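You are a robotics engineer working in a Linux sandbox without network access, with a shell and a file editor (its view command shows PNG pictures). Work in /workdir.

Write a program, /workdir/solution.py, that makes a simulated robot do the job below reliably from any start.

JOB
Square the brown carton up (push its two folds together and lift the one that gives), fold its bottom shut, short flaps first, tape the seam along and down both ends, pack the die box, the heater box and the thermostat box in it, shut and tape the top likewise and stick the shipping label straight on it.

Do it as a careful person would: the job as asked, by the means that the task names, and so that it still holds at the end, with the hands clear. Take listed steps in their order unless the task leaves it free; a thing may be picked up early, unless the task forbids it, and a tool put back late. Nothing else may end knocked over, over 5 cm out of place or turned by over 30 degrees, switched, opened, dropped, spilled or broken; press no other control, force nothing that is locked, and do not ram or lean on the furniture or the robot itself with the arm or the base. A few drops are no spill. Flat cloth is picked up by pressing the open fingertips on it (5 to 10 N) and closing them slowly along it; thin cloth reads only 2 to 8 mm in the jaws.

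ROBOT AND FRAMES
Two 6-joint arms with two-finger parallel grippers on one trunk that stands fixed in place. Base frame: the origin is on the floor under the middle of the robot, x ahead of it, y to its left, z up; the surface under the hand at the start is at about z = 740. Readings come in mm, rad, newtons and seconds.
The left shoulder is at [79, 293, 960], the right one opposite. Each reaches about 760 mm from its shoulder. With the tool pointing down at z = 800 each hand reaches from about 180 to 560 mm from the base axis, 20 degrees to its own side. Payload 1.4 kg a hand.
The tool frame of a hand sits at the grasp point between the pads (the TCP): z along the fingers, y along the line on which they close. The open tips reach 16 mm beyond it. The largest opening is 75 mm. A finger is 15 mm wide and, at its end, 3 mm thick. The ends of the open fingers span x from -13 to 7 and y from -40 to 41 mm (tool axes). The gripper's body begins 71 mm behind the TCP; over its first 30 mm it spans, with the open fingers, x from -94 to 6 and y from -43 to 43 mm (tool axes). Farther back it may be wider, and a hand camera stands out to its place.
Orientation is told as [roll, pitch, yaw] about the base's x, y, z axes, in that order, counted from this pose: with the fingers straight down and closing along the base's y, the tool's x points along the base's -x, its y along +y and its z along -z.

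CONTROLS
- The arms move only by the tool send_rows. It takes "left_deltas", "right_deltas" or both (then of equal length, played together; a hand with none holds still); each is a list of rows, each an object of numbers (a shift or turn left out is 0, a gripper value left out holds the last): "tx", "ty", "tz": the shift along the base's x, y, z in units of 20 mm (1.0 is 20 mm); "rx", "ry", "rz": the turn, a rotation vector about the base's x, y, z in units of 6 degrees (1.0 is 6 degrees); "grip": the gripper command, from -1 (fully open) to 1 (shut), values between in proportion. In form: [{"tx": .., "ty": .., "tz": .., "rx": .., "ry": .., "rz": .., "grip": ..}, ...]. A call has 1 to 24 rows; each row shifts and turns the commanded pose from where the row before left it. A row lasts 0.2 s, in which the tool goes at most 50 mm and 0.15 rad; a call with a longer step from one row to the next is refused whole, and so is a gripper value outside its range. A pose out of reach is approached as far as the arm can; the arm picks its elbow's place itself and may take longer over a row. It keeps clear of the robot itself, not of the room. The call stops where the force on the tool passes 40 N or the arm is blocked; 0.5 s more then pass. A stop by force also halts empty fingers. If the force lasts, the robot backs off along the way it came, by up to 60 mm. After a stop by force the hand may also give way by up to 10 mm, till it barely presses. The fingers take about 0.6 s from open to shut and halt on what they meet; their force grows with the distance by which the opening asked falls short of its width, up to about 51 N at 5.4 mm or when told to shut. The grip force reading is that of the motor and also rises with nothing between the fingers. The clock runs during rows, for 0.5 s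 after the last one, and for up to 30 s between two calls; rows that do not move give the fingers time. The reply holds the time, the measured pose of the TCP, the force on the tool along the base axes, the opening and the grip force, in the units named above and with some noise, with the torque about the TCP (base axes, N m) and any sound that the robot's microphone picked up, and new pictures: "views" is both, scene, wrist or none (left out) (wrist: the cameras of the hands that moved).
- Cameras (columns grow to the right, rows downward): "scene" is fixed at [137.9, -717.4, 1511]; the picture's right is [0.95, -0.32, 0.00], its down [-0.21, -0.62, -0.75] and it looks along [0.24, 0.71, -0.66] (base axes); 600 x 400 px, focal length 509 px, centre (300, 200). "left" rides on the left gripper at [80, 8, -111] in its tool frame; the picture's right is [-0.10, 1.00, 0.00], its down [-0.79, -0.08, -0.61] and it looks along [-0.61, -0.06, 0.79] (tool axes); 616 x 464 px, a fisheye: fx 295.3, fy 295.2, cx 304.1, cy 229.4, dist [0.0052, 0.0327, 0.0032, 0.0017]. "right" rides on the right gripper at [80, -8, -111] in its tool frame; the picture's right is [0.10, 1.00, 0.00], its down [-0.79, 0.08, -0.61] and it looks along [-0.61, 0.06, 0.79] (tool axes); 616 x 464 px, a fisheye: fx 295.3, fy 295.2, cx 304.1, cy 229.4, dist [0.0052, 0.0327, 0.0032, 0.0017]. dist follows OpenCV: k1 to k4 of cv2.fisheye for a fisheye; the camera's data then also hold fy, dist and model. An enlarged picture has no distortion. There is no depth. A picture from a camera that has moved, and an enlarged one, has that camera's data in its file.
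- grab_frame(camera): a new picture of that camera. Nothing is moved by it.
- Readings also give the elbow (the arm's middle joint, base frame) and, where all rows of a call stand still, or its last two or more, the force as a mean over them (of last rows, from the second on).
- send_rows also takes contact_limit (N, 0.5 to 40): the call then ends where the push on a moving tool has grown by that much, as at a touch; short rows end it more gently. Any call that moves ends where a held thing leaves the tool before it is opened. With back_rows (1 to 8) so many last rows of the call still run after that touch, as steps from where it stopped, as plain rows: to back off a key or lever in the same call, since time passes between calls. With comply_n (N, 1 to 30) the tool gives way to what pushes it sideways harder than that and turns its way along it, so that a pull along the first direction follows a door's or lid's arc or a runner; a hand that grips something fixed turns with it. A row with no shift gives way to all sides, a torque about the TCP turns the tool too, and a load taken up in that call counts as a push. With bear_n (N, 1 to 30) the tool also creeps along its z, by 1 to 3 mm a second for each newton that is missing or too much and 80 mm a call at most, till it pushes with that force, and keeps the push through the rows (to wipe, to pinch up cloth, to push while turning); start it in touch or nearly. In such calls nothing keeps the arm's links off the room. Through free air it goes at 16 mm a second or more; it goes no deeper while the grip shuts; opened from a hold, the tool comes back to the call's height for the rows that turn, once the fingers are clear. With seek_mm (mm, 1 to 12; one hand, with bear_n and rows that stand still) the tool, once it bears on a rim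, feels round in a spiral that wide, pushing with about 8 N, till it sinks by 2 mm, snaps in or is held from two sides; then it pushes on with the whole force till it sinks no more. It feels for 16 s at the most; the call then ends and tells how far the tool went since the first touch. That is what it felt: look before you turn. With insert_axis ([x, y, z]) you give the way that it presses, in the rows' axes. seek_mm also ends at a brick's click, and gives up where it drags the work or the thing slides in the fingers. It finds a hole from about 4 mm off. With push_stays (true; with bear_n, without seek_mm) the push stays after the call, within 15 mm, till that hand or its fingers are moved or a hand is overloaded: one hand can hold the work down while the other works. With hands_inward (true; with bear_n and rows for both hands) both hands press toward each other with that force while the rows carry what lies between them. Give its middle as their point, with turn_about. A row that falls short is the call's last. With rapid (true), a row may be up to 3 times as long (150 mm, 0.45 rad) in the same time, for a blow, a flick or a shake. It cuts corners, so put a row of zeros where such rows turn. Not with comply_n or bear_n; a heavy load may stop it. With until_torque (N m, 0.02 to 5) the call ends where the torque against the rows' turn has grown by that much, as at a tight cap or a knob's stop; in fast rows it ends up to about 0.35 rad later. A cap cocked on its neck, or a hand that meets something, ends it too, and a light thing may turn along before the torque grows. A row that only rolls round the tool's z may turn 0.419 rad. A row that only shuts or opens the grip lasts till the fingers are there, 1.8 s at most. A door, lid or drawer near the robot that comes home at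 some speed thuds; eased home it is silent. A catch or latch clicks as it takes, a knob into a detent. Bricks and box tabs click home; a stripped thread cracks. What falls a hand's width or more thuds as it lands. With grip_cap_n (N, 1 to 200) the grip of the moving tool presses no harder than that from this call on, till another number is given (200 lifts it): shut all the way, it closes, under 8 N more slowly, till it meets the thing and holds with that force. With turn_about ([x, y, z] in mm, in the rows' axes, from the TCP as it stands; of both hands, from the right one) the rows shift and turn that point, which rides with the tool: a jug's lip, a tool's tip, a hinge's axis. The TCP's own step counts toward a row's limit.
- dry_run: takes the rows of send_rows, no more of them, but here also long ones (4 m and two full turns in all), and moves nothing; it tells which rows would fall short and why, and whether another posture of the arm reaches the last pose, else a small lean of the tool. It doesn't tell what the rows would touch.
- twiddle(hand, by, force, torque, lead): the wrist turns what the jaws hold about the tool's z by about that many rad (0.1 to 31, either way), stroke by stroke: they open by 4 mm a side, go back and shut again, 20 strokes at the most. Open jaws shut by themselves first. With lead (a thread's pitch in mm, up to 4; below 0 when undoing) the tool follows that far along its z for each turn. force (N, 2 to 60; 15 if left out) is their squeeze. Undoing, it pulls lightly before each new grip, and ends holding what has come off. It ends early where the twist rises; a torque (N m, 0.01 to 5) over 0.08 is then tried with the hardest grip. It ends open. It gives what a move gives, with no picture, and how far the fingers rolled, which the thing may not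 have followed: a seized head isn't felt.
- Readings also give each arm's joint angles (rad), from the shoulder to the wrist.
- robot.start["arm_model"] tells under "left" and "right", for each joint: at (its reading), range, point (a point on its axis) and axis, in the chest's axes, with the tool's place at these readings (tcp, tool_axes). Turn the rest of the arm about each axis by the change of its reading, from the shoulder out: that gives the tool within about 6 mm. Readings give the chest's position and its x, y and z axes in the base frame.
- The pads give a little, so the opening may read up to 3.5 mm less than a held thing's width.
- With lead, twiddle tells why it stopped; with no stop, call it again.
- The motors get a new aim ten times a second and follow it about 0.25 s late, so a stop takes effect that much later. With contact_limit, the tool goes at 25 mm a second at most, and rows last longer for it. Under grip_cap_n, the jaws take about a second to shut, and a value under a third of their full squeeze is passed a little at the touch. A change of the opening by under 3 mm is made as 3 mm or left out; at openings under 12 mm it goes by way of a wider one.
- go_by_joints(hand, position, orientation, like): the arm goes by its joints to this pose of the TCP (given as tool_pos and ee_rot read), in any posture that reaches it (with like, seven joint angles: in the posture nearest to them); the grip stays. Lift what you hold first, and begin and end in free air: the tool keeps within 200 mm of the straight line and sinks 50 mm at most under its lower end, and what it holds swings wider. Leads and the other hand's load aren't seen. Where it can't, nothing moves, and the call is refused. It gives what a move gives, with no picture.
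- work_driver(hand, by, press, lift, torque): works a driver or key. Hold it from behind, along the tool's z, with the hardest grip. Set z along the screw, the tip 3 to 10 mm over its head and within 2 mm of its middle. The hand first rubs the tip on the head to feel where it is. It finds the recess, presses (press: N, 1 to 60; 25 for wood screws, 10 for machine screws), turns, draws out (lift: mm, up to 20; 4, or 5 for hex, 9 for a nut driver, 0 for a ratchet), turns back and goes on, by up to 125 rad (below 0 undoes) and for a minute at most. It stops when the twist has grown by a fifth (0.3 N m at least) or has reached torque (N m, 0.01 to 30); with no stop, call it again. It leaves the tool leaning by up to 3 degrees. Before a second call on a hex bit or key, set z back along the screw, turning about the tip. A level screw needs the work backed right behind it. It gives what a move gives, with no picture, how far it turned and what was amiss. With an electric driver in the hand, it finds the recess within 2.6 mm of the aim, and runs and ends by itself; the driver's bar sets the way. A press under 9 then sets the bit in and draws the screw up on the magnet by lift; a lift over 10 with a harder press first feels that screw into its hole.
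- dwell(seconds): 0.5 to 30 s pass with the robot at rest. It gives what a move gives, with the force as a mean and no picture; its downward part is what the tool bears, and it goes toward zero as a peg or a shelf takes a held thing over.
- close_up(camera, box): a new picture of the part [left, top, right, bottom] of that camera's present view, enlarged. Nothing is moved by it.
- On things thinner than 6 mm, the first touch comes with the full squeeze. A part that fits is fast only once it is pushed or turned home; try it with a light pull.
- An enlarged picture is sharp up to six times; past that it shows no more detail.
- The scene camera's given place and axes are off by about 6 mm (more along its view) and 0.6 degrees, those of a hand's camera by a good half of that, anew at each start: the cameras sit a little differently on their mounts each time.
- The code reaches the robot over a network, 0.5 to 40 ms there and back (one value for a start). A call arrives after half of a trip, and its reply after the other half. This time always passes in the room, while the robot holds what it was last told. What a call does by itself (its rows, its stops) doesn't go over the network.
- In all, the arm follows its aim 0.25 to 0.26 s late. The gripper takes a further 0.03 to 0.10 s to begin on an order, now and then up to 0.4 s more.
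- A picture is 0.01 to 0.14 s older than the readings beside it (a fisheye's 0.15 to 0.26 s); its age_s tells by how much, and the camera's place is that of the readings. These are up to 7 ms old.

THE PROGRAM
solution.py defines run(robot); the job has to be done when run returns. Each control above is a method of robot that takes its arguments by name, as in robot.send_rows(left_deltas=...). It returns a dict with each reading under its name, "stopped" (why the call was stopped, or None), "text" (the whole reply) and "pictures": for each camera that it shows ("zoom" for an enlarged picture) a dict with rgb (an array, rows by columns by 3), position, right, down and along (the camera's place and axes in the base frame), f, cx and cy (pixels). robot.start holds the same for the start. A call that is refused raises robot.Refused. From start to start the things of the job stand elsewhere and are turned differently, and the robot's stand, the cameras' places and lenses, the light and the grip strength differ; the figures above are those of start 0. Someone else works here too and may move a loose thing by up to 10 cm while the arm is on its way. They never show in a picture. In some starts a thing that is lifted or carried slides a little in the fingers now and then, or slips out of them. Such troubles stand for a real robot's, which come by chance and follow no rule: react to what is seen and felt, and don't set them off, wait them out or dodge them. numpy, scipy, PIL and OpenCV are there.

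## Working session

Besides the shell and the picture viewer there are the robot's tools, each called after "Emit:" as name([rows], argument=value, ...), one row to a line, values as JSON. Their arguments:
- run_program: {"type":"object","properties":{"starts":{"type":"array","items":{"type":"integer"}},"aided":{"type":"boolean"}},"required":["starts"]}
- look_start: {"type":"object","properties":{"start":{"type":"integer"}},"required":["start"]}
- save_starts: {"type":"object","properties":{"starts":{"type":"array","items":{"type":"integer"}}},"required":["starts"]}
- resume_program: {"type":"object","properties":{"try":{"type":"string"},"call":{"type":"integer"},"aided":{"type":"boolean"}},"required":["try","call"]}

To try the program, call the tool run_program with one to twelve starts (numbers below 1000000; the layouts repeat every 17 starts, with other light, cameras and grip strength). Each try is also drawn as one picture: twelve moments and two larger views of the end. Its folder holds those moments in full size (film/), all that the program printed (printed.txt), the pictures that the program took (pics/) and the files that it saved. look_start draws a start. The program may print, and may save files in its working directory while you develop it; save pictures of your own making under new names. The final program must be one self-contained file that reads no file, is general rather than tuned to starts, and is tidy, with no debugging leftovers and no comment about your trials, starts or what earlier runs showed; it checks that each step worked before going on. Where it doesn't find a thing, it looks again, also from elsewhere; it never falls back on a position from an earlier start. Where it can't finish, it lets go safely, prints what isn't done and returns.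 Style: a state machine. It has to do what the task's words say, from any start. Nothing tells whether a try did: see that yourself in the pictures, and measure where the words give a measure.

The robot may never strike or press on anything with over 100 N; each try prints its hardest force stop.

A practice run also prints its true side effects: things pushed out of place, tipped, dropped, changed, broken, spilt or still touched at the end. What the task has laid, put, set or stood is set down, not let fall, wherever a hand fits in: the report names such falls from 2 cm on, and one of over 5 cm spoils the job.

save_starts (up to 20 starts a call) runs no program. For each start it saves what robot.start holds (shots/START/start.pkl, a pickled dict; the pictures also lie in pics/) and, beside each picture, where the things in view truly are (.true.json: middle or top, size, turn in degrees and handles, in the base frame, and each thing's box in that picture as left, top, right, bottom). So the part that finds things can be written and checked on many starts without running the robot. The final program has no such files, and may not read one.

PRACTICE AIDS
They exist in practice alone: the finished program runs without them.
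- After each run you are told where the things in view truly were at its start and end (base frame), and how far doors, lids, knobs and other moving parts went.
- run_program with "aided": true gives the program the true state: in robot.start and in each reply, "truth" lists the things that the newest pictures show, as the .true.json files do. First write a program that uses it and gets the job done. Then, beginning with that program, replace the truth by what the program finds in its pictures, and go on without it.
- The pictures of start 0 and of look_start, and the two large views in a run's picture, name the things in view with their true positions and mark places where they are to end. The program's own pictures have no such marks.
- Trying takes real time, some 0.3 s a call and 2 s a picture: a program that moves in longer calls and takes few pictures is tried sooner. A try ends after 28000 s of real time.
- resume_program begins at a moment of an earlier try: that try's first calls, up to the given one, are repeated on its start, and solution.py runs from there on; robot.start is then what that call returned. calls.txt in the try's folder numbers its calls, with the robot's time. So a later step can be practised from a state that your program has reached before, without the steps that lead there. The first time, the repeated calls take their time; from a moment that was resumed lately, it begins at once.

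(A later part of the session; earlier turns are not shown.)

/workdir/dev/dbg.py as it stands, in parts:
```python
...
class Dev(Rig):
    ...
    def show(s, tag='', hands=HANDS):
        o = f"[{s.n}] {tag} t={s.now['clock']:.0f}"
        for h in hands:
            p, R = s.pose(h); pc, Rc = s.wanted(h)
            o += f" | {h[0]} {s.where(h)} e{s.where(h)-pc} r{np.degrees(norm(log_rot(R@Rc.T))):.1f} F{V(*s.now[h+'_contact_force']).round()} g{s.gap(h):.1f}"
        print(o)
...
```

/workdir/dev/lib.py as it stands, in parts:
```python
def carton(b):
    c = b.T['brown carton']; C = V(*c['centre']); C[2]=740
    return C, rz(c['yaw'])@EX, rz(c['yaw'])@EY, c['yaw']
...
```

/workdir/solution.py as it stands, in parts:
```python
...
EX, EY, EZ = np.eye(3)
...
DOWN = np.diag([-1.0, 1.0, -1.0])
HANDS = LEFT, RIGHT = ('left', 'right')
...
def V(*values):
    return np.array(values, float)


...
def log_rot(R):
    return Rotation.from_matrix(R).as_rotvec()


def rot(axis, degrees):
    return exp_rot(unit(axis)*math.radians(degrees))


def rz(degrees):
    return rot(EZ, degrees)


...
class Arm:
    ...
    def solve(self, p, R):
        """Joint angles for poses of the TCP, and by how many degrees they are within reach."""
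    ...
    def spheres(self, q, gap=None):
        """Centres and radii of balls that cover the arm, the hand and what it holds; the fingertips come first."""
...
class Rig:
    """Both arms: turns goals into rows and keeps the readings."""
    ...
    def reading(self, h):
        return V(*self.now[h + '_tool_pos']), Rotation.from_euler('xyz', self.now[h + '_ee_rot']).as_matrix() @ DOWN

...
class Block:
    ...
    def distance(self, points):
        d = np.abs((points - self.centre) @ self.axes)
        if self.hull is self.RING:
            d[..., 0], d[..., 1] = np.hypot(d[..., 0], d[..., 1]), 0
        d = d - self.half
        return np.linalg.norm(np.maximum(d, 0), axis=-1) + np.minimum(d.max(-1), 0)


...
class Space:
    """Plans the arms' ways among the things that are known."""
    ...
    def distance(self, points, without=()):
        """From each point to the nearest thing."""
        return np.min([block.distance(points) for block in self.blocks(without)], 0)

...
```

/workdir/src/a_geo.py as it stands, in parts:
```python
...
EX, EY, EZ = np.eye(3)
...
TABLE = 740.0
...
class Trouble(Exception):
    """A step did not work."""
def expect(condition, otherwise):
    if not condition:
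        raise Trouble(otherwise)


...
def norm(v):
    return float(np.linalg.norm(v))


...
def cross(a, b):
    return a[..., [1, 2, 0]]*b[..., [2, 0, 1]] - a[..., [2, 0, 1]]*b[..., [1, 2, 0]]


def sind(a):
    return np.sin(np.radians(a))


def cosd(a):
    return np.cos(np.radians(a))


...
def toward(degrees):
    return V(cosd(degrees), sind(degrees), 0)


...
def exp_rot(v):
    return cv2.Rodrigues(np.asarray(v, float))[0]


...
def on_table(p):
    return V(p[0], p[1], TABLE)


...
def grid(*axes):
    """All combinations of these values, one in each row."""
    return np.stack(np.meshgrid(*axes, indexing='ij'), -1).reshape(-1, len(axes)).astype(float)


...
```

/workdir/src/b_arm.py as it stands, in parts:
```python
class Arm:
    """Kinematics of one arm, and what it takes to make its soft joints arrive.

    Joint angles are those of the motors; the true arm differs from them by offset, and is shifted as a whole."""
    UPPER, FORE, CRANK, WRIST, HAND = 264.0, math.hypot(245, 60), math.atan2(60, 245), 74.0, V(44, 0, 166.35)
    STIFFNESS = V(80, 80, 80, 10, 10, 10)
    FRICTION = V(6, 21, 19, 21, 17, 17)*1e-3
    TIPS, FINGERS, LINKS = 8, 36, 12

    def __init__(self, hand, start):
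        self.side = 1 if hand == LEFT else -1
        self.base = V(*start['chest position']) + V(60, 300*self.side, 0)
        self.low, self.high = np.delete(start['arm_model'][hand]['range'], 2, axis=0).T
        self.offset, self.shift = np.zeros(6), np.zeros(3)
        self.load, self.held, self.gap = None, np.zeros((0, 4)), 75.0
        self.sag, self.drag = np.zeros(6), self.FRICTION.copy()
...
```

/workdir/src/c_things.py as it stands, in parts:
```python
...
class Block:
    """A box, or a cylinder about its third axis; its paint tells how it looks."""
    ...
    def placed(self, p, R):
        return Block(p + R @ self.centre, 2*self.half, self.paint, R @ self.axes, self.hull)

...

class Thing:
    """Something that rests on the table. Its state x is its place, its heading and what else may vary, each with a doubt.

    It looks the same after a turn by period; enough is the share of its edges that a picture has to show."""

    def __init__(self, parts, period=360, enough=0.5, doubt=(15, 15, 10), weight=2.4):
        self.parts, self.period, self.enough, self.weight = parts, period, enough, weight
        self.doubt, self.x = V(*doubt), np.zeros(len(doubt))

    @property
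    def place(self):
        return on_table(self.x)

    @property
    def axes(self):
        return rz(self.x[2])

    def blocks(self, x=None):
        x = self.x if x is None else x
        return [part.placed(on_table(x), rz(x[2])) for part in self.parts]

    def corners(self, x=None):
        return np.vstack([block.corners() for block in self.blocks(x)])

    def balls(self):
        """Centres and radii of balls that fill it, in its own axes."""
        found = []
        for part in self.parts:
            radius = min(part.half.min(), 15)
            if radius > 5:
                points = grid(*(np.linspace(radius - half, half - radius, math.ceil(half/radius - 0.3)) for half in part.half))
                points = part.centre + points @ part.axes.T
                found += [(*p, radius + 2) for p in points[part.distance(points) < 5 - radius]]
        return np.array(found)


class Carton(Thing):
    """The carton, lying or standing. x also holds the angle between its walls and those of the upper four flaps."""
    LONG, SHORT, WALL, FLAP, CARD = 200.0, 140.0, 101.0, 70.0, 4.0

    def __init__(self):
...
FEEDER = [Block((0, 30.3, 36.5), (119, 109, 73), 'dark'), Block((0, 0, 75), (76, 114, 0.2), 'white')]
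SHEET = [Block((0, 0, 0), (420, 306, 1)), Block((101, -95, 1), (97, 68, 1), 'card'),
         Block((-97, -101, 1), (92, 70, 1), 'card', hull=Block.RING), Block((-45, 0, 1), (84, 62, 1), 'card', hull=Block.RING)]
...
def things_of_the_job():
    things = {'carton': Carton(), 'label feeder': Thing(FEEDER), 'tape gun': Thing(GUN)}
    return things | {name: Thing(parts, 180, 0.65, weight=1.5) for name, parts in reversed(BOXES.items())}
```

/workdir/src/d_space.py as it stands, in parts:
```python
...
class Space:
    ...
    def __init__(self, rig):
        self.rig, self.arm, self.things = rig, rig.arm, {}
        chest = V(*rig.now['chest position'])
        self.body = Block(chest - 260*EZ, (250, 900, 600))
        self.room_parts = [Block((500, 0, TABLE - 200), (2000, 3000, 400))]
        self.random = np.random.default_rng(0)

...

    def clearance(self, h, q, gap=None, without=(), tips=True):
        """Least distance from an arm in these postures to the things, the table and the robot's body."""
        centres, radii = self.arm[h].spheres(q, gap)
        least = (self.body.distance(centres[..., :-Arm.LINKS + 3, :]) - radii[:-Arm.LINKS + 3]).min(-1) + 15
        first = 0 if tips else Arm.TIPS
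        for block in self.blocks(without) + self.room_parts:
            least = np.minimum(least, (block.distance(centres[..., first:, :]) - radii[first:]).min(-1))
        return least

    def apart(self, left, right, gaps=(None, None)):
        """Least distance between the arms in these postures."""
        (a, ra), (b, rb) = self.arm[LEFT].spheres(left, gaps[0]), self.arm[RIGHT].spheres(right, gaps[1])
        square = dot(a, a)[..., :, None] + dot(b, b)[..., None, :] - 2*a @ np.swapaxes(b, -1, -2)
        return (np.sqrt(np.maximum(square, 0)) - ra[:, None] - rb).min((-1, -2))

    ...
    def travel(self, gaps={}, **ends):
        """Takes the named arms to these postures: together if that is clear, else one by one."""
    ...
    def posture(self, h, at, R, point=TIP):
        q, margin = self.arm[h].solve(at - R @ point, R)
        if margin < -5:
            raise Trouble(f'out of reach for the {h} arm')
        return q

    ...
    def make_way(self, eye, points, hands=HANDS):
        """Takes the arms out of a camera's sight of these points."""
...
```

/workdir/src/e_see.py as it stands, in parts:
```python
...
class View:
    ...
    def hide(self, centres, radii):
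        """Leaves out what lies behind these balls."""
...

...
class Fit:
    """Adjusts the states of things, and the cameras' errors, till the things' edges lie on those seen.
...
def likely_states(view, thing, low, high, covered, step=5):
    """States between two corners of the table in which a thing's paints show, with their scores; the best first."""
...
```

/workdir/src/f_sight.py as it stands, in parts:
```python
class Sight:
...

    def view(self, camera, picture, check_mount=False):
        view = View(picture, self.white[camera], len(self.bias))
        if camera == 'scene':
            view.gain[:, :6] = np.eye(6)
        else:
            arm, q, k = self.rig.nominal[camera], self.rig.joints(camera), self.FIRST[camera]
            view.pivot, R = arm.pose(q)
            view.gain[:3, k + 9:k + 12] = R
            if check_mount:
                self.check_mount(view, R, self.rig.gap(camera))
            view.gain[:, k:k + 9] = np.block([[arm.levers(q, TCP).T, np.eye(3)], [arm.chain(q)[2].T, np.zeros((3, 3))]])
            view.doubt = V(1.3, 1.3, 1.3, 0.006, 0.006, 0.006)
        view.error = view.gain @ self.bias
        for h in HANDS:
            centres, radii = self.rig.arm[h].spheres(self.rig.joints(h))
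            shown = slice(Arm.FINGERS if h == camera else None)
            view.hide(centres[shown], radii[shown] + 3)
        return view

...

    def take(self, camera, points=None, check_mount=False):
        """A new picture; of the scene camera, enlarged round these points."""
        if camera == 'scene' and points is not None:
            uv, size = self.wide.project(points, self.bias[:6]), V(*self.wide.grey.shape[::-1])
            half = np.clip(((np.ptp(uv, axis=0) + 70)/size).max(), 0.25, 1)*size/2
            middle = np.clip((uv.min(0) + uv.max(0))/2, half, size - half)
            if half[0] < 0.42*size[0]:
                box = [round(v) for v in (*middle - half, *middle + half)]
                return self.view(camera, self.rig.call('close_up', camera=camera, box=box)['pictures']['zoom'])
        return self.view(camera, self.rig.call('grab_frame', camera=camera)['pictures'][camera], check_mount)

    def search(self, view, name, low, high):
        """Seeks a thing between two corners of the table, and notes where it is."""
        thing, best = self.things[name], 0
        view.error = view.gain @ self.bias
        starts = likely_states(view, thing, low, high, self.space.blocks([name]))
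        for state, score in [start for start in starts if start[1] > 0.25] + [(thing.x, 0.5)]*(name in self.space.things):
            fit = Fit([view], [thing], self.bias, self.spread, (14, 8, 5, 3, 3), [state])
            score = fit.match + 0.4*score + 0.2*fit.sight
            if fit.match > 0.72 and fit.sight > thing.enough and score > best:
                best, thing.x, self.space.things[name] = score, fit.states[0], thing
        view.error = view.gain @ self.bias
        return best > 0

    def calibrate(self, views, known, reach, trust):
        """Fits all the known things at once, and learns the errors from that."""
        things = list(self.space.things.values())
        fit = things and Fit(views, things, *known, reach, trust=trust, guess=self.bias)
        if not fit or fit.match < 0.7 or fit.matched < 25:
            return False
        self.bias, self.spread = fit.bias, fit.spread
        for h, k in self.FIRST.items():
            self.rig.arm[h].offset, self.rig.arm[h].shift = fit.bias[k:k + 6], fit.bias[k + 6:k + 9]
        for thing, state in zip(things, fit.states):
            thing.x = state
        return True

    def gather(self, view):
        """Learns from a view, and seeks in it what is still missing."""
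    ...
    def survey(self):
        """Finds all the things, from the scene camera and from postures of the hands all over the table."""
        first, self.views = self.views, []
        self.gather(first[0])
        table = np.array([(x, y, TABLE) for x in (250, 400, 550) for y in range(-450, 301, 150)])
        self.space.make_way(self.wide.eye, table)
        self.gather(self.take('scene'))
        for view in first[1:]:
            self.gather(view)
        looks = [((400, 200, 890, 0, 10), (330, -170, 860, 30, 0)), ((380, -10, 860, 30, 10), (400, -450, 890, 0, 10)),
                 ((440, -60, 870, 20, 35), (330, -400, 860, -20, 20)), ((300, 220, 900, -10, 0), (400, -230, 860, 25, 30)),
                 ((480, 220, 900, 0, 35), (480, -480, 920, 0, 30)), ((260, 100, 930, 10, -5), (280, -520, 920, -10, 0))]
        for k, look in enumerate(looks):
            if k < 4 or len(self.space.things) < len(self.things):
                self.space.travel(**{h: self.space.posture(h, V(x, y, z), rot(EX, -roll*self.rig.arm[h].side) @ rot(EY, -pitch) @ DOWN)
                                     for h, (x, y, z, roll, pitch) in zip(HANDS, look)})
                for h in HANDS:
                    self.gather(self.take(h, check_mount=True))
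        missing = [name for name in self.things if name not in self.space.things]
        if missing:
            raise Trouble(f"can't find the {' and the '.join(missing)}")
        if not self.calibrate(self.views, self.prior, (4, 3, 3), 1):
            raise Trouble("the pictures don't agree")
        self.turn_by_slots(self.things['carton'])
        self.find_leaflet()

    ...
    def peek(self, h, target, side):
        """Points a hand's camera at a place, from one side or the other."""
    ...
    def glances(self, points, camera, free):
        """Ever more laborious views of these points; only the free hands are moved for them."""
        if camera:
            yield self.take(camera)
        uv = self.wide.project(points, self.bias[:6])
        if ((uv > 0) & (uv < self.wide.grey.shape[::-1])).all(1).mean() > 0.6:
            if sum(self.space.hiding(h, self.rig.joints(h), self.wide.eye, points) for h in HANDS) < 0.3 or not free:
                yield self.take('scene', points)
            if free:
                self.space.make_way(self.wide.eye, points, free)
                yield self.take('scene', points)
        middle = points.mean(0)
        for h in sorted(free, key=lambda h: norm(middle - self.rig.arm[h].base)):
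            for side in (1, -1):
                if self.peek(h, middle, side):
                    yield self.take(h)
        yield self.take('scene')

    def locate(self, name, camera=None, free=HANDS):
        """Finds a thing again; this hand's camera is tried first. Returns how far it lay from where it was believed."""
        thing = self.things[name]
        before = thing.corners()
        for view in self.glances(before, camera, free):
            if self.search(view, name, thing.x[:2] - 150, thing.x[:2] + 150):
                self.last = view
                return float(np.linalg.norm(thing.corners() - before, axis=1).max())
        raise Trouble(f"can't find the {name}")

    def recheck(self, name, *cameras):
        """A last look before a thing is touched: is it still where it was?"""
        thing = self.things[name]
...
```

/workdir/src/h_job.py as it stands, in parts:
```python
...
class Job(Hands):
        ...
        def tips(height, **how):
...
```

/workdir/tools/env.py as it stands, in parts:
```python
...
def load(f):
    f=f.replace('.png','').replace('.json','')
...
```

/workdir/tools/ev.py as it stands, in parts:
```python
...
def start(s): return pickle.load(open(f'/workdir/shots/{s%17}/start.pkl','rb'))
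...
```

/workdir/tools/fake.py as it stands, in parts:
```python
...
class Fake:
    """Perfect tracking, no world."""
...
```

View /workdir/pics/m.png

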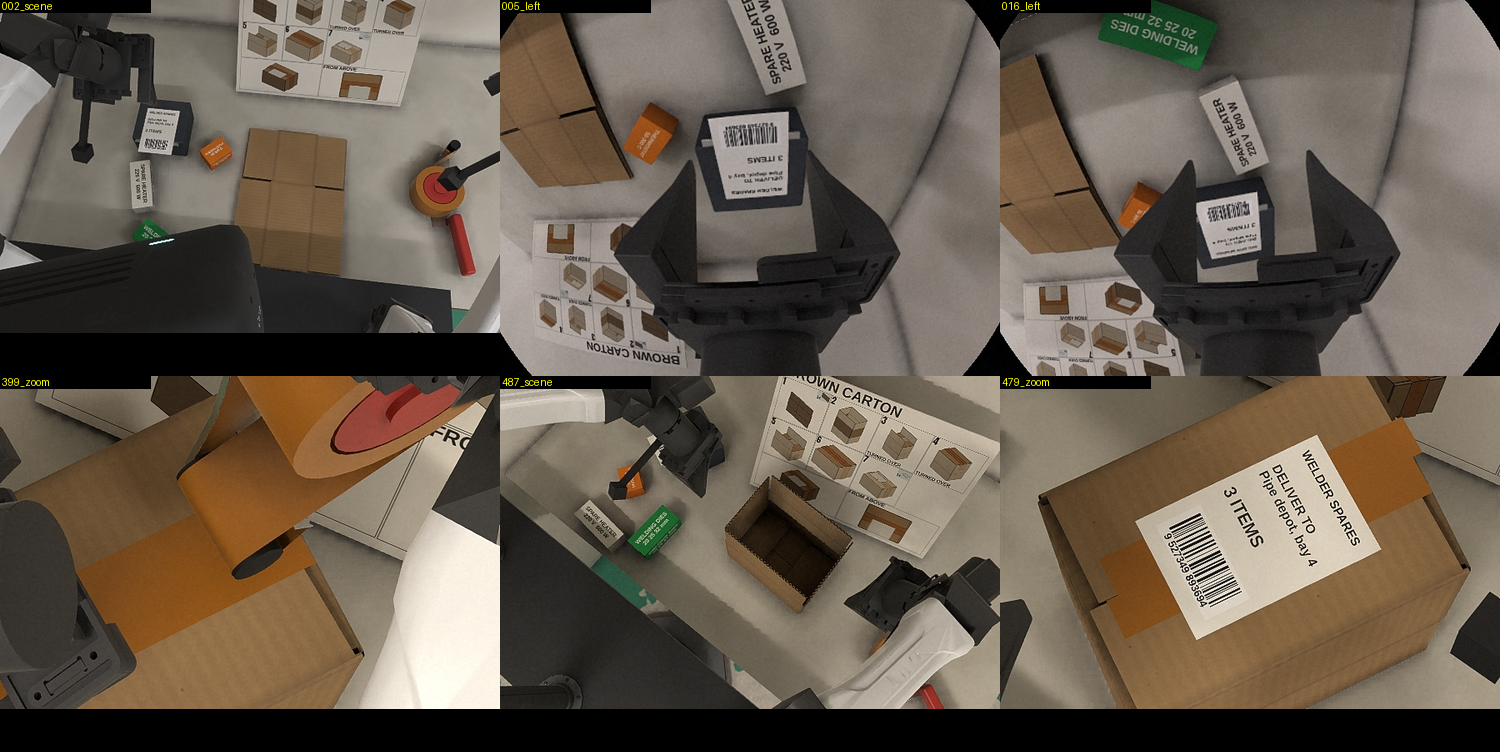

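```bash
cd /workdir && cat > dev/p1.py <<'EOF'
def run(robot):
    rig=Rig(robot); sp=Space(rig); rng=np.random.default_rng(1); out=[]
    while len(out)<420:
        h=HANDS[len(out)%2]; arm=rig.arm[h]
        p=V(rng.uniform(170,330),arm.side*rng.uniform(-120,480),rng.uniform(745,1000))
        R=rz(rng.uniform(-180,180)); R=R@rot(EY,rng.uniform(0,60))@R.T@rz(rng.uniform(-180,180))@DOWN
        q,m=arm.solve(p,R)
        if m<4: continue
        c,r=arm.spheres(q,0); d=(sp.body.distance(c)-r)[:-4].min()
        if not -25<d<45: continue
        p0,R0=rig.reading(h); step=np.concatenate([(p-p0)/20,np.degrees(log_rot(R@R0.T))/6])
        row=dict(zip(('tx','ty','tz','rx','ry','rz'),map(float,step)))
        try: t=robot.dry_run(**{h+'_deltas':[row]})['text']
        except robot.Refused as e: t='REF '+str(e)
        out.append((h,p,R,q,t))
    import pickle; pickle.dump(out,open('probe.pkl','wb')); print(out[0][-1]); print(out[1][-1])
EOF
cat src/[a-d]_*.py dev/p1.py > solution.py
```

```text
(no output)
```

Emit:
run_program(starts=[3], aided=true)

```text
start 3: the program ran to its end; ended at 5 s after 420 calls; force stops 0; side effects: none; picture: runs/062_start3/film.png
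truly, at the start (base frame, mm): brown carton middle [361.0, -120.0, 742.0], turned -126.0 degrees; die box middle [385.0, 81.0, 760.0], turned -60.0 degrees; brown carton inside top [324.0, -94.0, 813.0], turned -126.0 degrees; heater box middle [283.0, 313.0, 758.0], turned -129.0 degrees; thermostat box middle [363.0, 203.0, 759.0], turned -85.0 degrees; shipping label middle [493.0, 151.0, 815.0], turned -90.0 degrees; brown carton left bottom flap middle [311.0, -48.0, 748.0], turned to 0.0 degrees (shut 90.0, open 0.0); brown carton left wall middle [378.0, -96.0, 748.0], turned to 2.0 degrees (shut 90.0, open 0.0); brown carton front bottom flap middle [290.0, -70.0, 742.0], turned to 0.0 degrees (shut 90.0, open 0.0); brown carton back wall middle [279.0, -234.0, 751.0], turned to 178.0 degrees (shut 90.0, open 0.0); brown carton back bottom flap middle [209.0, -184.0, 751.0], turned to 0.0 degrees (shut 90.0, open 0.0); brown carton left top flap middle [445.0, -144.0, 748.0], turned to 0.0 degrees (shut 90.0, open 0.0); label feeder middle [519.0, 151.0, 777.0], turned -90.0 degrees; brown carton front top flap middle [431.0, -171.0, 742.0], turned to 0.0 degrees (shut 90.0, open 0.0); brown carton back top flap middle [349.0, -284.0, 751.0], turned to 0.0 degrees (shut 90.0, open 0.0); red tape gun middle [440.0, -452.0, 769.0], turned -2.0 degrees
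truly, at the end (base frame, mm): brown carton middle [361.0, -120.0, 742.0], turned -126.0 degrees; die box middle [385.0, 81.0, 760.0], turned -60.0 degrees; brown carton inside top [324.0, -94.0, 813.0], turned -126.0 degrees; heater box middle [283.0, 313.0, 758.0], turned -129.0 degrees; thermostat box middle [363.0, 203.0, 759.0], turned -85.0 degrees; shipping label middle [493.0, 151.0, 815.0], turned -90.0 degrees; brown carton left bottom flap middle [311.0, -48.0, 748.0], turned to 0.0 degrees (shut 90.0, open 0.0); brown carton left wall middle [378.0, -96.0, 748.0], turned to 2.0 degrees (shut 90.0, open 0.0); brown carton front bottom flap middle [290.0, -70.0, 742.0], turned to 0.0 degrees (shut 90.0, open 0.0); brown carton back wall middle [279.0, -234.0, 751.0], turned to 178.0 degrees (shut 90.0, open 0.0); brown carton back bottom flap middle [209.0, -184.0, 751.0], turned to 0.0 degrees (shut 90.0, open 0.0); brown carton left top flap middle [445.0, -144.0, 748.0], turned to 0.0 degrees (shut 90.0, open 0.0); label feeder middle [519.0, 151.0, 777.0], turned -90.0 degrees; brown carton front top flap middle [431.0, -171.0, 742.0], turned to 0.0 degrees (shut 90.0, open 0.0); brown carton back top flap middle [349.0, -284.0, 751.0], turned to 0.0 degrees (shut 90.0, open 0.0); red tape gun middle [440.0, -452.0, 769.0], turned -2.0 degrees
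truly, parts that move: brown carton left bottom flap turns from 90 (shut) to 0 (open) degrees: 0 at the start, 0 to 0 on the way, 0 at the end; brown carton left wall turns from 90 (shut) to 0 (open) degrees: 2 at the start, 2 to 2 on the way, 2 at the end; brown carton front bottom flap turns from 90 (shut) to 0 (open) degrees: 0 at the start, 0 to 0 on the way, 0 at the end; brown carton back wall turns from 90 (shut) to 0 (open) degrees: 178 at the start, 178 to 178 on the way, 178 at the end; brown carton back bottom flap turns from 90 (shut) to 0 (open) degrees: 0 at the start, 0 to 0 on the way, 0 at the end; brown carton left top flap turns from 90 (shut) to 0 (open) degrees: 0 at the start, 0 to 0 on the way, 0 at the end; brown carton front top flap turns from 90 (shut) to 0 (open) degrees: 0 at the start, 0 to 0 on the way, 0 at the end; brown carton back top flap turns from 90 (shut) to 0 (open) degrees: 0 at the start, 0 to 0 on the way, 0 at the end
every row is in reach
every row is in reach
```

```bash
cd /workdir && cat > /tmp/a.py <<'EOF'
import pickle,collections
exec(''.join(open(f'/workdir/src/{n}').read() for n in ('a_geo.py','b_arm.py','c_things.py','d_space.py')))
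exec(open('/workdir/tools/fake.py').read())
np.set_printoptions(precision=0,suppress=True,linewidth=200)
D=pickle.load(open('runs/062_start3/probe.pkl','rb')); rig=Rig(Fake(3)); sp=Space(rig)
print(collections.Counter(('body' in t, 'in reach' in t and 'every' in t) for *_,t in D))
print([t[:230] for *_,t in D if 'every' not in t and 'body' not in t][:3]); print([t[:330] for *_,t in D if 'body' in t][:2])
rows=[]
for h,p,R,q,t in D:
    c,r=rig.arm[h].spheres(q,0); c,r=c[:-4],r[:-4]; d=sp.body.distance(c)-r; k=d.argmin()
    if 'body' in t or 'every' in t: rows.append(('body' in t,d[k],k-len(r),c[k]))
for b in (True,False):
    print(b,np.histogram([x[1] for x in rows if x[0]==b],range(-25,50,5))[0])
print('bad with much room'); 
for x in sorted([x for x in rows if x[0]],key=lambda x:-x[1])[:25]: print(round(x[1]),x[2],x[3])
print('good with little'); 
for x in sorted([x for x in rows if not x[0]],key=lambda x:x[1])[:15]: print(round(x[1]),x[2],x[3])
EOF
python3 /tmp/a.py
```

```text
Counter({(False, True): 267, (True, False): 101, (False, False): 52})
['left hand would fall short: row 1 (row 1: the arm would meet the other arm; short by 66.0 mm and 0.157 rad; no clear posture reaches the last pose from here; it does with the tool turned by [0.07, -0.244, 0.017] rad about the base', 'left hand would fall short: row 1 (row 1: the arm would meet the other arm; short by 7.0 mm and 0.017 rad; no clear posture reaches the last pose from here; it does with the tool turned by [-0.244, -0.07, -0.035] rad about the bas', 'right hand would fall short: row 1 (row 1: joint 6 at its end (1 is at the shoulder); short by 91.0 mm and 1.728 rad; no clear posture reaches the last pose from here)']
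["right hand would fall short: row 1 (row 1: the arm would meet the robot's body; short by 4.0 mm and 0.017 rad; no clear posture reaches the last pose from here)", "right hand would fall short: row 1 (row 1: the arm would meet the robot's body; short by 28.0 mm and 0.07 rad; no clear posture reaches the last pose from here; it does with the tool turned by [0.052, 0.454, -0.262] rad about the base axes)"]
True [ 5  4 10 12 11  8  5  8  7  5  6  9  7  4]
False [ 5  9 12 13 22 15 13 19 22 20 26 29 36 26]
bad with much room
44 -9 [189. 304. 943.]
44 -23 [183. 320. 788.]
41 -17 [180.  99. 858.]
41 -22 [ 180. -287.  894.]
40 -22 [179. 438. 937.]
40 -30 [178. -33. 876.]
39 -22 [178. -40. 908.]
38 -23 [177. 289. 876.]
37 -23 [ 176. -418.  930.]
37 -9 [ 182. -245. 1001.]
36 -47 [ 165. -318.  746.]
35 -23 [174.  75. 889.]
34 -46 [ 163. -137.  769.]
33 -20 [164. 476. 861.]
31 -9 [139. 499. 883.]
31 -47 [ 160. -105.  783.]
31 -16 [ 168. -464.  879.]
31 -8 [ 194. -124.  841.]
31 -23 [170.  98. 897.]
30 -16 [ 169. -119.  895.]
29 -23 [ 167. -460.  883.]
28 -9 [173. 166. 857.]
28 -22 [167. -82. 914.]
27 -23 [ 166. -417.  843.]
26 -22 [ 165. -137.  858.]
good with little
-25 -22 [ 114. -207.  958.]
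-25 -9 [ 114. -100.  995.]
-24 -9 [ 90.  60. 996.]
-23 -9 [122. 177. 984.]
-22 -9 [ 123. -377.  924.]
-20 -9 [ 125. -177.  917.]
-19 -9 [126.  -7. 929.]
-18 -6 [ 149. -415.  955.]
-17 -9 [  95. -238. 1003.]
-17 -9 [128. 252. 928.]
-17 -9 [ 126. -262. 1003.]
-16 -23 [ 123. -373.  994.]
-16 -8 [ 147. -127.  970.]
-16 -9 [ 129. -432.  939.]
-14 -23 [125. 153. 985.]
```

```bash
cd /workdir && cat >> /tmp/a.py <<'EOF'
print('----')
import re
S=[]
for h,p,R,q,t in D:
    if 'body' in t or 'every' in t:
        c,r=rig.arm[h].spheres(q,0); S.append((c[:-4],r[:-4],'body' in t, 'no clear' in t))
C=np.array([s[0] for s in S]); r=S[0][1]; y=np.array([s[2] for s in S]); nc=np.array([s[3] for s in S]); print((y&~nc).sum())
best=[]
for x1 in range(130,200,5):
  for z1 in range(820,1000,20):
    for x2 in range(60,140,10):
      for z2 in (960,1000,1040):
        d=np.minimum(Block((0,0,z1/2),(2*x1,1200,z1)).distance(C),Block((0,0,z2/2),(2*x2,1200,z2)).distance(C))-r
        m=d.min(1); best.append((((m>0)&y).sum()*2+((m<0)&~y).sum(),((m>0)&y).sum(),((m<0)&~y).sum(),x1,z1,x2,z2))
for b in sorted(best)[:6]: print(b)
EOF
python3 /tmp/a.py | sed -n '/----/,$p'
```

```text
----
6
(np.int64(46), np.int64(6), np.int64(34), 195, 860, 60, 1000)
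(np.int64(47), np.int64(4), np.int64(39), 195, 860, 90, 1000)
(np.int64(47), np.int64(5), np.int64(37), 195, 860, 60, 1040)
(np.int64(48), np.int64(7), np.int64(34), 195, 860, 60, 960)
(np.int64(49), np.int64(5), np.int64(39), 195, 860, 80, 1000)
(np.int64(49), np.int64(7), np.int64(35), 195, 860, 70, 960)
```

```bash
cd /workdir && cat >> /tmp/a.py <<'EOF'
print('====')
# side view of spheres of allowed poses (x-r, z): the envelope is outside the keep-out
import cv2
im=np.full((900,900,3),255,np.uint8)
def px(x,z): return int((x-50)*3),int((1050-z)*2.6)
for c,r_,b,_ in S:
    if not b:
        for k in range(len(r_)): cv2.circle(im,px(c[k,0],c[k,2]),int(r_[k]*2.8),(200,230,200),-1)
for c,r_,b,n in S:
    if b and n:
        k=np.argmin(c[:,0]-r_+0.5*np.maximum(0,c[:,2]-900)); cv2.circle(im,px(c[k,0]-r_[k],c[k,2]),3,(0,0,255),-1)
for x in range(50,300,50): cv2.putText(im,str(x),(px(x,0)[0],890),0,.5,(0,0,0)); cv2.line(im,(px(x,0)[0],0),(px(x,0)[0],900),(150,150,150))
for z in range(750,1050,50): cv2.putText(im,str(z),(0,px(0,z)[1]),0,.5,(0,0,0))
cv2.imwrite('pics/m.png',cv2.resize(im,(600,600),interpolation=cv2.INTER_AREA))
EOF
sed -i 's/^for x1 in range(130,200,5)/for x1 in range(130,135,5)/' /tmp/a.py; python3 /tmp/a.py >/dev/null
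```

```text
(no output)
```

View /workdir/pics/m.png

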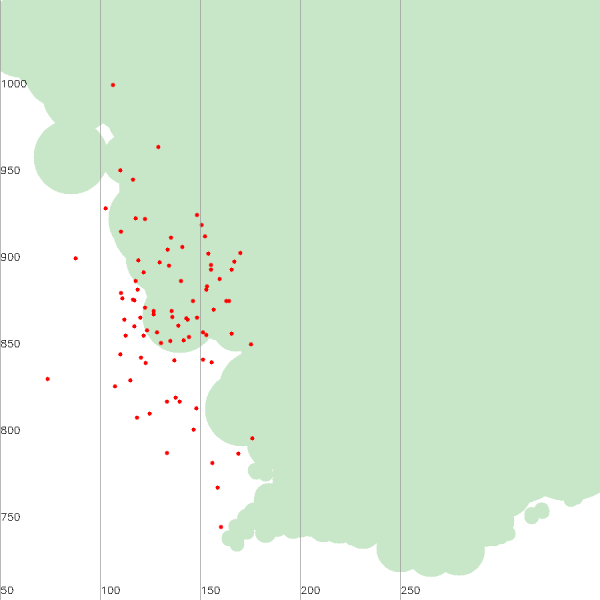

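```bash
cd /workdir && python3 - <<'EOF'
import re
def sub(f,a,b,n=1):
    s=open(f).read(); assert s.count(a)>=1,(f,a); open(f,'w').write(s.replace(a,b) if n==0 else s.replace(a,b,n))
f='src/c_things.py'
s=open(f).read()
a=s.index('class Thing:'); b=s.index('BOXES = ')
s=s[:a]+'''class Thing:
    """Something that rests on the table. Its state x is its place, its heading and what else may vary, each with a doubt.

    Its form is a list of blocks; it may also have one of the other forms. It looks the same after a turn by period;
    enough is the share of its edges that a picture has to show."""

    def __init__(self, form, period=360, enough=0.5, doubt=(15, 15, 10), weight=2.4):
        self.form, self.other_forms, self.period, self.enough, self.weight = form, [], period, enough, weight
        self.doubt, self.x, self.raised = V(*doubt), np.zeros(len(doubt)), 0.0

    @property
    def place(self):
        return on_table(self.x)

    @property
    def axes(self):
        return rz(self.x[2])

    def blocks(self, x=None):
        x = self.x if x is None else x
        return [part.placed(on_table(x) + self.raised*EZ, rz(x[2])) for part in self.form]

    def corners(self, x=None):
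        return np.vstack([block.corners() for block in self.blocks(x)])

    def balls(self):
        """Centres and radii of balls that fill it, in its own axes."""
        found = []
        for part in self.form:
            radius = min(part.half.min(), 15)
            if radius > 5:
                points = grid(*(np.linspace(radius - half, half - radius, math.ceil(half/radius - 0.3)) for half in part.half))
                points = part.centre + points @ part.axes.T
                found += [(*p, radius + 2) for p in points[part.distance(points) < 5 - radius]]
        return np.array(found).reshape(-1, 4)


class Held(Thing):
    """Something in the fingers, with its origin and axes as they should be; x is its shift and turn in the tool's axes."""

    def __init__(self, form, origin, axes, tcp, R, doubt):
        super().__init__(form, doubt=doubt)
        self.frames = origin, axes, tcp, R

    def pose(self, x):
        origin, axes, tcp, R = self.frames
        turn = exp_rot(R @ np.radians(x[3:]))
        return tcp + R @ x[:3] + turn @ (origin - tcp), turn @ axes

    def blocks(self, x=None):
        return [part.placed(*self.pose(self.x if x is None else x)) for part in self.form]


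Form = collections.namedtuple('Form', 'lying lower_shut upper_shut')


class Carton(Thing):
    """The carton. x also holds the angle between its walls, and those of the upper flaps: short -x, +x, long -y, +y.

    Where it lies, the upper flaps are those at its own -y."""
    LONG, SHORT, WALL, FLAP, CARD = 200.0, 140.0, 101.0, 70.0, 4.0
    CREASES = 47, 47, 51, 51
    LYING, STANDING, BOTTOM_UP = Form(True, False, False), Form(False, False, False), Form(False, False, True)
    ON_ITS_SIDE, OPEN, SHUT = Form(True, True, False), Form(False, True, False), Form(False, True, True)

    def __init__(self):
        super().__init__(self.LYING, 180, 0.4, (15, 15, 10, 0, 0, 0, 0, 0))
        self.x[3] = 2.0

    def middle(self, x=None):
        """The middle of the walls."""
        x = self.x if x is None else x
        if self.form.lying:
            return on_table(x) + (self.CARD + self.SHORT/2*abs(sind(x[3])))*EZ
        return on_table(x) + (52 if self.form.lower_shut else 121)*EZ

    @property
    def top(self):
        return self.middle() + 53*EZ

    @property
    def flat(self):
        return self.form.lying and self.x[3] < 15

    def reach(self):
        """Half its length and half its width on the table."""
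        return V(170 if self.flat else 104, 121 if self.form.lying else 74)

    def crease(self, flap):
        """The middle of an upper flap's crease, and the way from there across the standing carton."""
        inward = (1, -1)[flap % 2]*toward(self.x[2] + self.x[3]*(flap > 1))
        return self.middle() - ((self.LONG, self.SHORT)[flap > 1] + self.CARD)/2*inward + self.CREASES[flap]*EZ, inward

    def blocks(self, x=None):
        x = self.x if x is None else x
        slant, parts = toward(x[3]), []
        for k, (along, width, across, depth) in enumerate([(slant, self.SHORT, EX, self.LONG)]*2 + [(EX, self.LONG, slant, self.SHORT)]*2):
            side = (-1, 1)[k % 2]
            out = cross(along, EZ)*side*(1 if k < 2 else -1)
            middle = side*depth/2*across + self.CARD/2*out
            parts.append(Block(middle, (width + 4, self.CARD, self.WALL), 'card', np.column_stack([along, out, EZ])))
            for end, angle in ((1, 90 if self.form.upper_shut else x[4 + k]), (-1, 90*self.form.lower_shut)):
                flap = cosd(angle)*end*EZ - sind(angle)*out
                parts.append(Block(middle + self.CREASES[k]*end*EZ + self.FLAP/2*flap, (width - 5, self.CARD, self.FLAP), 'card',
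                                   np.column_stack([along, cross(flap, along), flap])))
        R = rz(x[2]) @ rot(EX, 90) if self.form.lying else rz(x[2])
        return [part.placed(self.middle(x), R) for part in parts]


'''+s[b:]
s=s.replace("Thing(parts, 180, 0.65, weight=1.5) for name, parts in","Thing(form, 180, 0.65, weight=1.5) for name, form in")
s=s.replace("SHEET = [","LABEL = [Block((0, 0, 0), (76, 114, 0.2), 'white')]\nSHEET = [")
open(f,'w').write(s)

f='src/d_space.py'
sub(f,"self.body = Block(chest - 260*EZ, (250, 900, 600))","self.body = [Block(chest - 400*EZ, (376, 1100, 600)), Block(chest - 260*EZ, (216, 1000, 600))]")
s=open(f).read()
a=s.index('    def clearance('); b=s.index('    def apart(')
s=s[:a]+'''    def clearance(self, h, q, gap=None, without=(), touching=(), tips=True):
        """Least distance from an arm in these postures to the things, the table and the robot's body.

        The things without are left out; those that it is touching don't count for the fingers, nor does anything for loose tips."""
        centres, radii = self.arm[h].spheres(q, gap)
        parts = [(self.body, slice(3 - Arm.LINKS)), (self.blocks([*without, *touching]) + self.room_parts, slice(0 if tips else Arm.TIPS, None)),
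                 ([block for name in touching for block in self.things[name].blocks()], slice(Arm.FINGERS, None))]
        return np.min([(block.distance(centres[..., balls, :]) - radii[balls]).min(-1) for blocks, balls in parts for block in blocks], 0)

'''+s[b:]
s+='''
    def park(self, *hands):
        """Takes the arms aside, each to its own side."""
        self.travel(**{h: np.radians([-15 - 25*(h == RIGHT), -15, 90, 60, 90, 0]) for h in hands})
'''
open(f,'w').write(s)

f='src/f_sight.py'
s=open(f).read()
a=s.index('    def search('); b=s.index('    def calibrate(')
s=s[:a]+'''    def search(self, view, name, low, high):
        """Seeks a thing between two corners of the table, and notes where and in which form it is."""
        thing, found = self.things[name], []
        forms = [thing.form] + thing.other_forms
        for thing.form in forms:
            view.error = view.gain @ self.bias
            starts = likely_states(view, thing, low, high, self.space.blocks([name]))
            for state, score in [start for start in starts if start[1] > 0.25] + [(thing.x, 0.5)]*(name in self.space.things):
                fit = Fit([view], [thing], self.bias, self.spread, (14, 8, 5, 3, 3), [state])
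                if fit.match > 0.72 and fit.sight > thing.enough:
                    found.append((fit.match + 0.4*score + 0.2*fit.sight, thing.form, fit.states[0]))
        view.error, thing.form = view.gain @ self.bias, forms[0]
        if found:
            _, thing.form, thing.x = max(found, key=lambda option: option[0])
            thing.other_forms, self.space.things[name] = [], thing
        return bool(found)

'''+s[b:]
a=s.index('        looks = [('); b=s.index('        missing = [')
s=s[:a]+'''        for look in (((400, 200, 890, 0, 10), (330, -170, 860, 30, 0)), ((380, -10, 860, 30, 10), (400, -450, 890, 0, 10)),
                     ((440, -60, 870, 20, 35), (330, -400, 860, -20, 20)), ((300, 220, 900, -10, 0), (400, -230, 860, 25, 30))):
            self.space.travel(**{h: self.space.posture(h, V(x, y, z), rot(EX, -roll*self.rig.arm[h].side) @ rot(EY, -pitch) @ DOWN)
                                 for h, (x, y, z, roll, pitch) in zip(HANDS, look)})
            for h in HANDS:
                self.gather(self.take(h, check_mount=True))
        for x, y in ((230, 130), (240, 300), (560, 250), (600, 20), (420, 380), (280, -480), (500, -560), (260, -200)):
            h = LEFT if y > -100 else RIGHT
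            if len(self.space.things) < len(self.things) and self.peek(h, V(x, y, TABLE + 60), 1):
                self.gather(self.take(h))
'''+s[b:]
s=s.replace('''        for view in self.glances(before, camera, free):
            if self.search(view, name, thing.x[:2] - 150, thing.x[:2] + 150):
                self.last = view
                return float(np.linalg.norm(thing.corners() - before, axis=1).max())
        raise Trouble(f"can't find the {name}")
''','''        for view in self.glances(before, camera, free):
            if self.search(view, name, thing.x[:2] - 150, thing.x[:2] + 150):
                return view
        self.space.make_way(self.wide.eye, before, free)
        view = self.take('scene')
        expect(self.search(view, name, *self.REGION), f"can't find the {name}")
        return view
''').replace('''                    yield self.take(h)
        yield self.take('scene')
''','''                    yield self.take(h)
''').replace("Returns how far it lay from where it was believed.","Returns the view that shows it.")
s=s.replace('''            shown = slice(Arm.FINGERS if h == camera else None)
            view.hide(centres[shown], radii[shown] + 3)
''','''            shown = np.ones(len(radii), bool)
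            shown[Arm.HAND_BALLS:-Arm.LINKS] = h != bare
            shown[Arm.FINGERS:Arm.HAND_BALLS] = shown[-Arm.LINKS:] = h != camera
            view.hide(centres[shown], radii[shown] + 3)
''').replace("def view(self, camera, picture, check_mount=False):","def view(self, camera, picture, check_mount=False, bare=None):")
s=s.replace('''def take(self, camera, points=None, check_mount=False):
        """A new picture; of the scene camera, enlarged round these points."""''','''def take(self, camera, points=None, **how):
        """A new picture; of the scene camera, enlarged round these points. What the hands hold is left out, but for a bare one."""''')
s=s.replace("['pictures']['zoom'])","['pictures']['zoom'], **how)").replace("['pictures'][camera], check_mount)","['pictures'][camera], **how)")
open(f,'w').write(s)
sub('src/b_arm.py',"TIPS, FINGERS, LINKS = 8, 36, 12","TIPS, FINGERS, HAND_BALLS, LINKS = 8, 26, 41, 12")
EOF
cat > /tmp/b.py <<'EOF'
exec(''.join(open(f'/workdir/src/{n}').read() for n in ('a_geo.py','b_arm.py','c_things.py','d_space.py')))
exec(open('/workdir/tools/fake.py').read())
rig=Rig(Fake(3)); c,r=rig.arm['left'].spheres(rig.arm['left'].q); print(len(r),r)
for h in HANDS: print(rig.arm[h].pose(np.radians([-15 - 25*(h == RIGHT), -15, 90, 60, 90, 0])))
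EOF
python3 /tmp/b.py; sed -n 1,40p tools/lay.py
```

```text
53 [ 4.  4.  4.  4.  6.  6.  6.  6.  8.  8.  8.  8. 10. 10. 10. 10. 10. 10.
 13. 13. 13. 13. 13. 13. 13. 13. 14. 14. 14. 14. 14. 14. 14. 14. 14. 14.
 31. 33. 10. 10. 20. 38. 33. 42. 38. 38. 45. 50. 48. 40. 40. 40. 45.]
(array([ 361.01617251,  380.65704033, 1135.20482054]), array([[-6.83012702e-01, -2.58819045e-01,  6.83012702e-01],
       [-1.83012702e-01,  9.65925826e-01,  1.83012702e-01],
       [-7.07106781e-01, -4.16333634e-17, -7.07106781e-01]]))
(array([ 298.72616298, -500.31503531, 1135.20482054]), array([[-0.54167522,  0.64278761,  0.54167522],
       [ 0.45451948,  0.76604444, -0.45451948],
       [-0.70710678,  0.        , -0.70710678]]))
exec(open('/workdir/tools/ev.py').read())
COL={'carton':(160,120,70),'label feeder':(30,30,30),'tape gun':(200,40,40),'leaflet':(120,120,255),'die box':(0,150,80),'heater box':(150,150,150),'thermostat box':(255,140,0)}
def plan_pic(things,tag='',extra=(),k=0.36):
    im=Image.new('RGB',(int(1200*k),int(800*k)),'white'); d=ImageDraw.Draw(im)
    P=lambda p:((500-p[1])*k,(880-p[0])*k)
    for x in range(100,900,100): d.line([P((x,500)),P((x,-700))],fill=(225,225,225))
    for y in range(-700,500,100): d.line([P((80,y)),P((880,y))],fill=(225,225,225) if y else (160,160,160))
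    for n,t in things.items():
        for b in t.blocks():
            h=cv2.convexHull(b.corners()[:,:2].astype(np.float32))[:,0]; d.polygon([P(p) for p in h],outline=COL.get(n,'black'))
        if n=='carton': d.line([P(t.place),P(t.place+t.axes@V(100,0,0))],fill='red',width=2)
    for c,b in extra:
        h=cv2.convexHull(b.corners()[:,:2].astype(np.float32))[:,0]; d.polygon([P(p) for p in h],outline=c)
    d.text((4,4),tag,fill='black'); return im
def layout(s):
    T=truth(s)
    for f in glob.glob(f'/workdir/runs/0[56]*_start{s}/log.pkl'): T=pickle.load(open(f,'rb'))['T']|T
    return things_of(T)
if __name__=='__main__':
    for s in range(17): print(s,[n for n in COL if n not in layout(s)],end='; ')
    mont([plan_pic(layout(s),str(s)) for s in range(17)],4,432)
```

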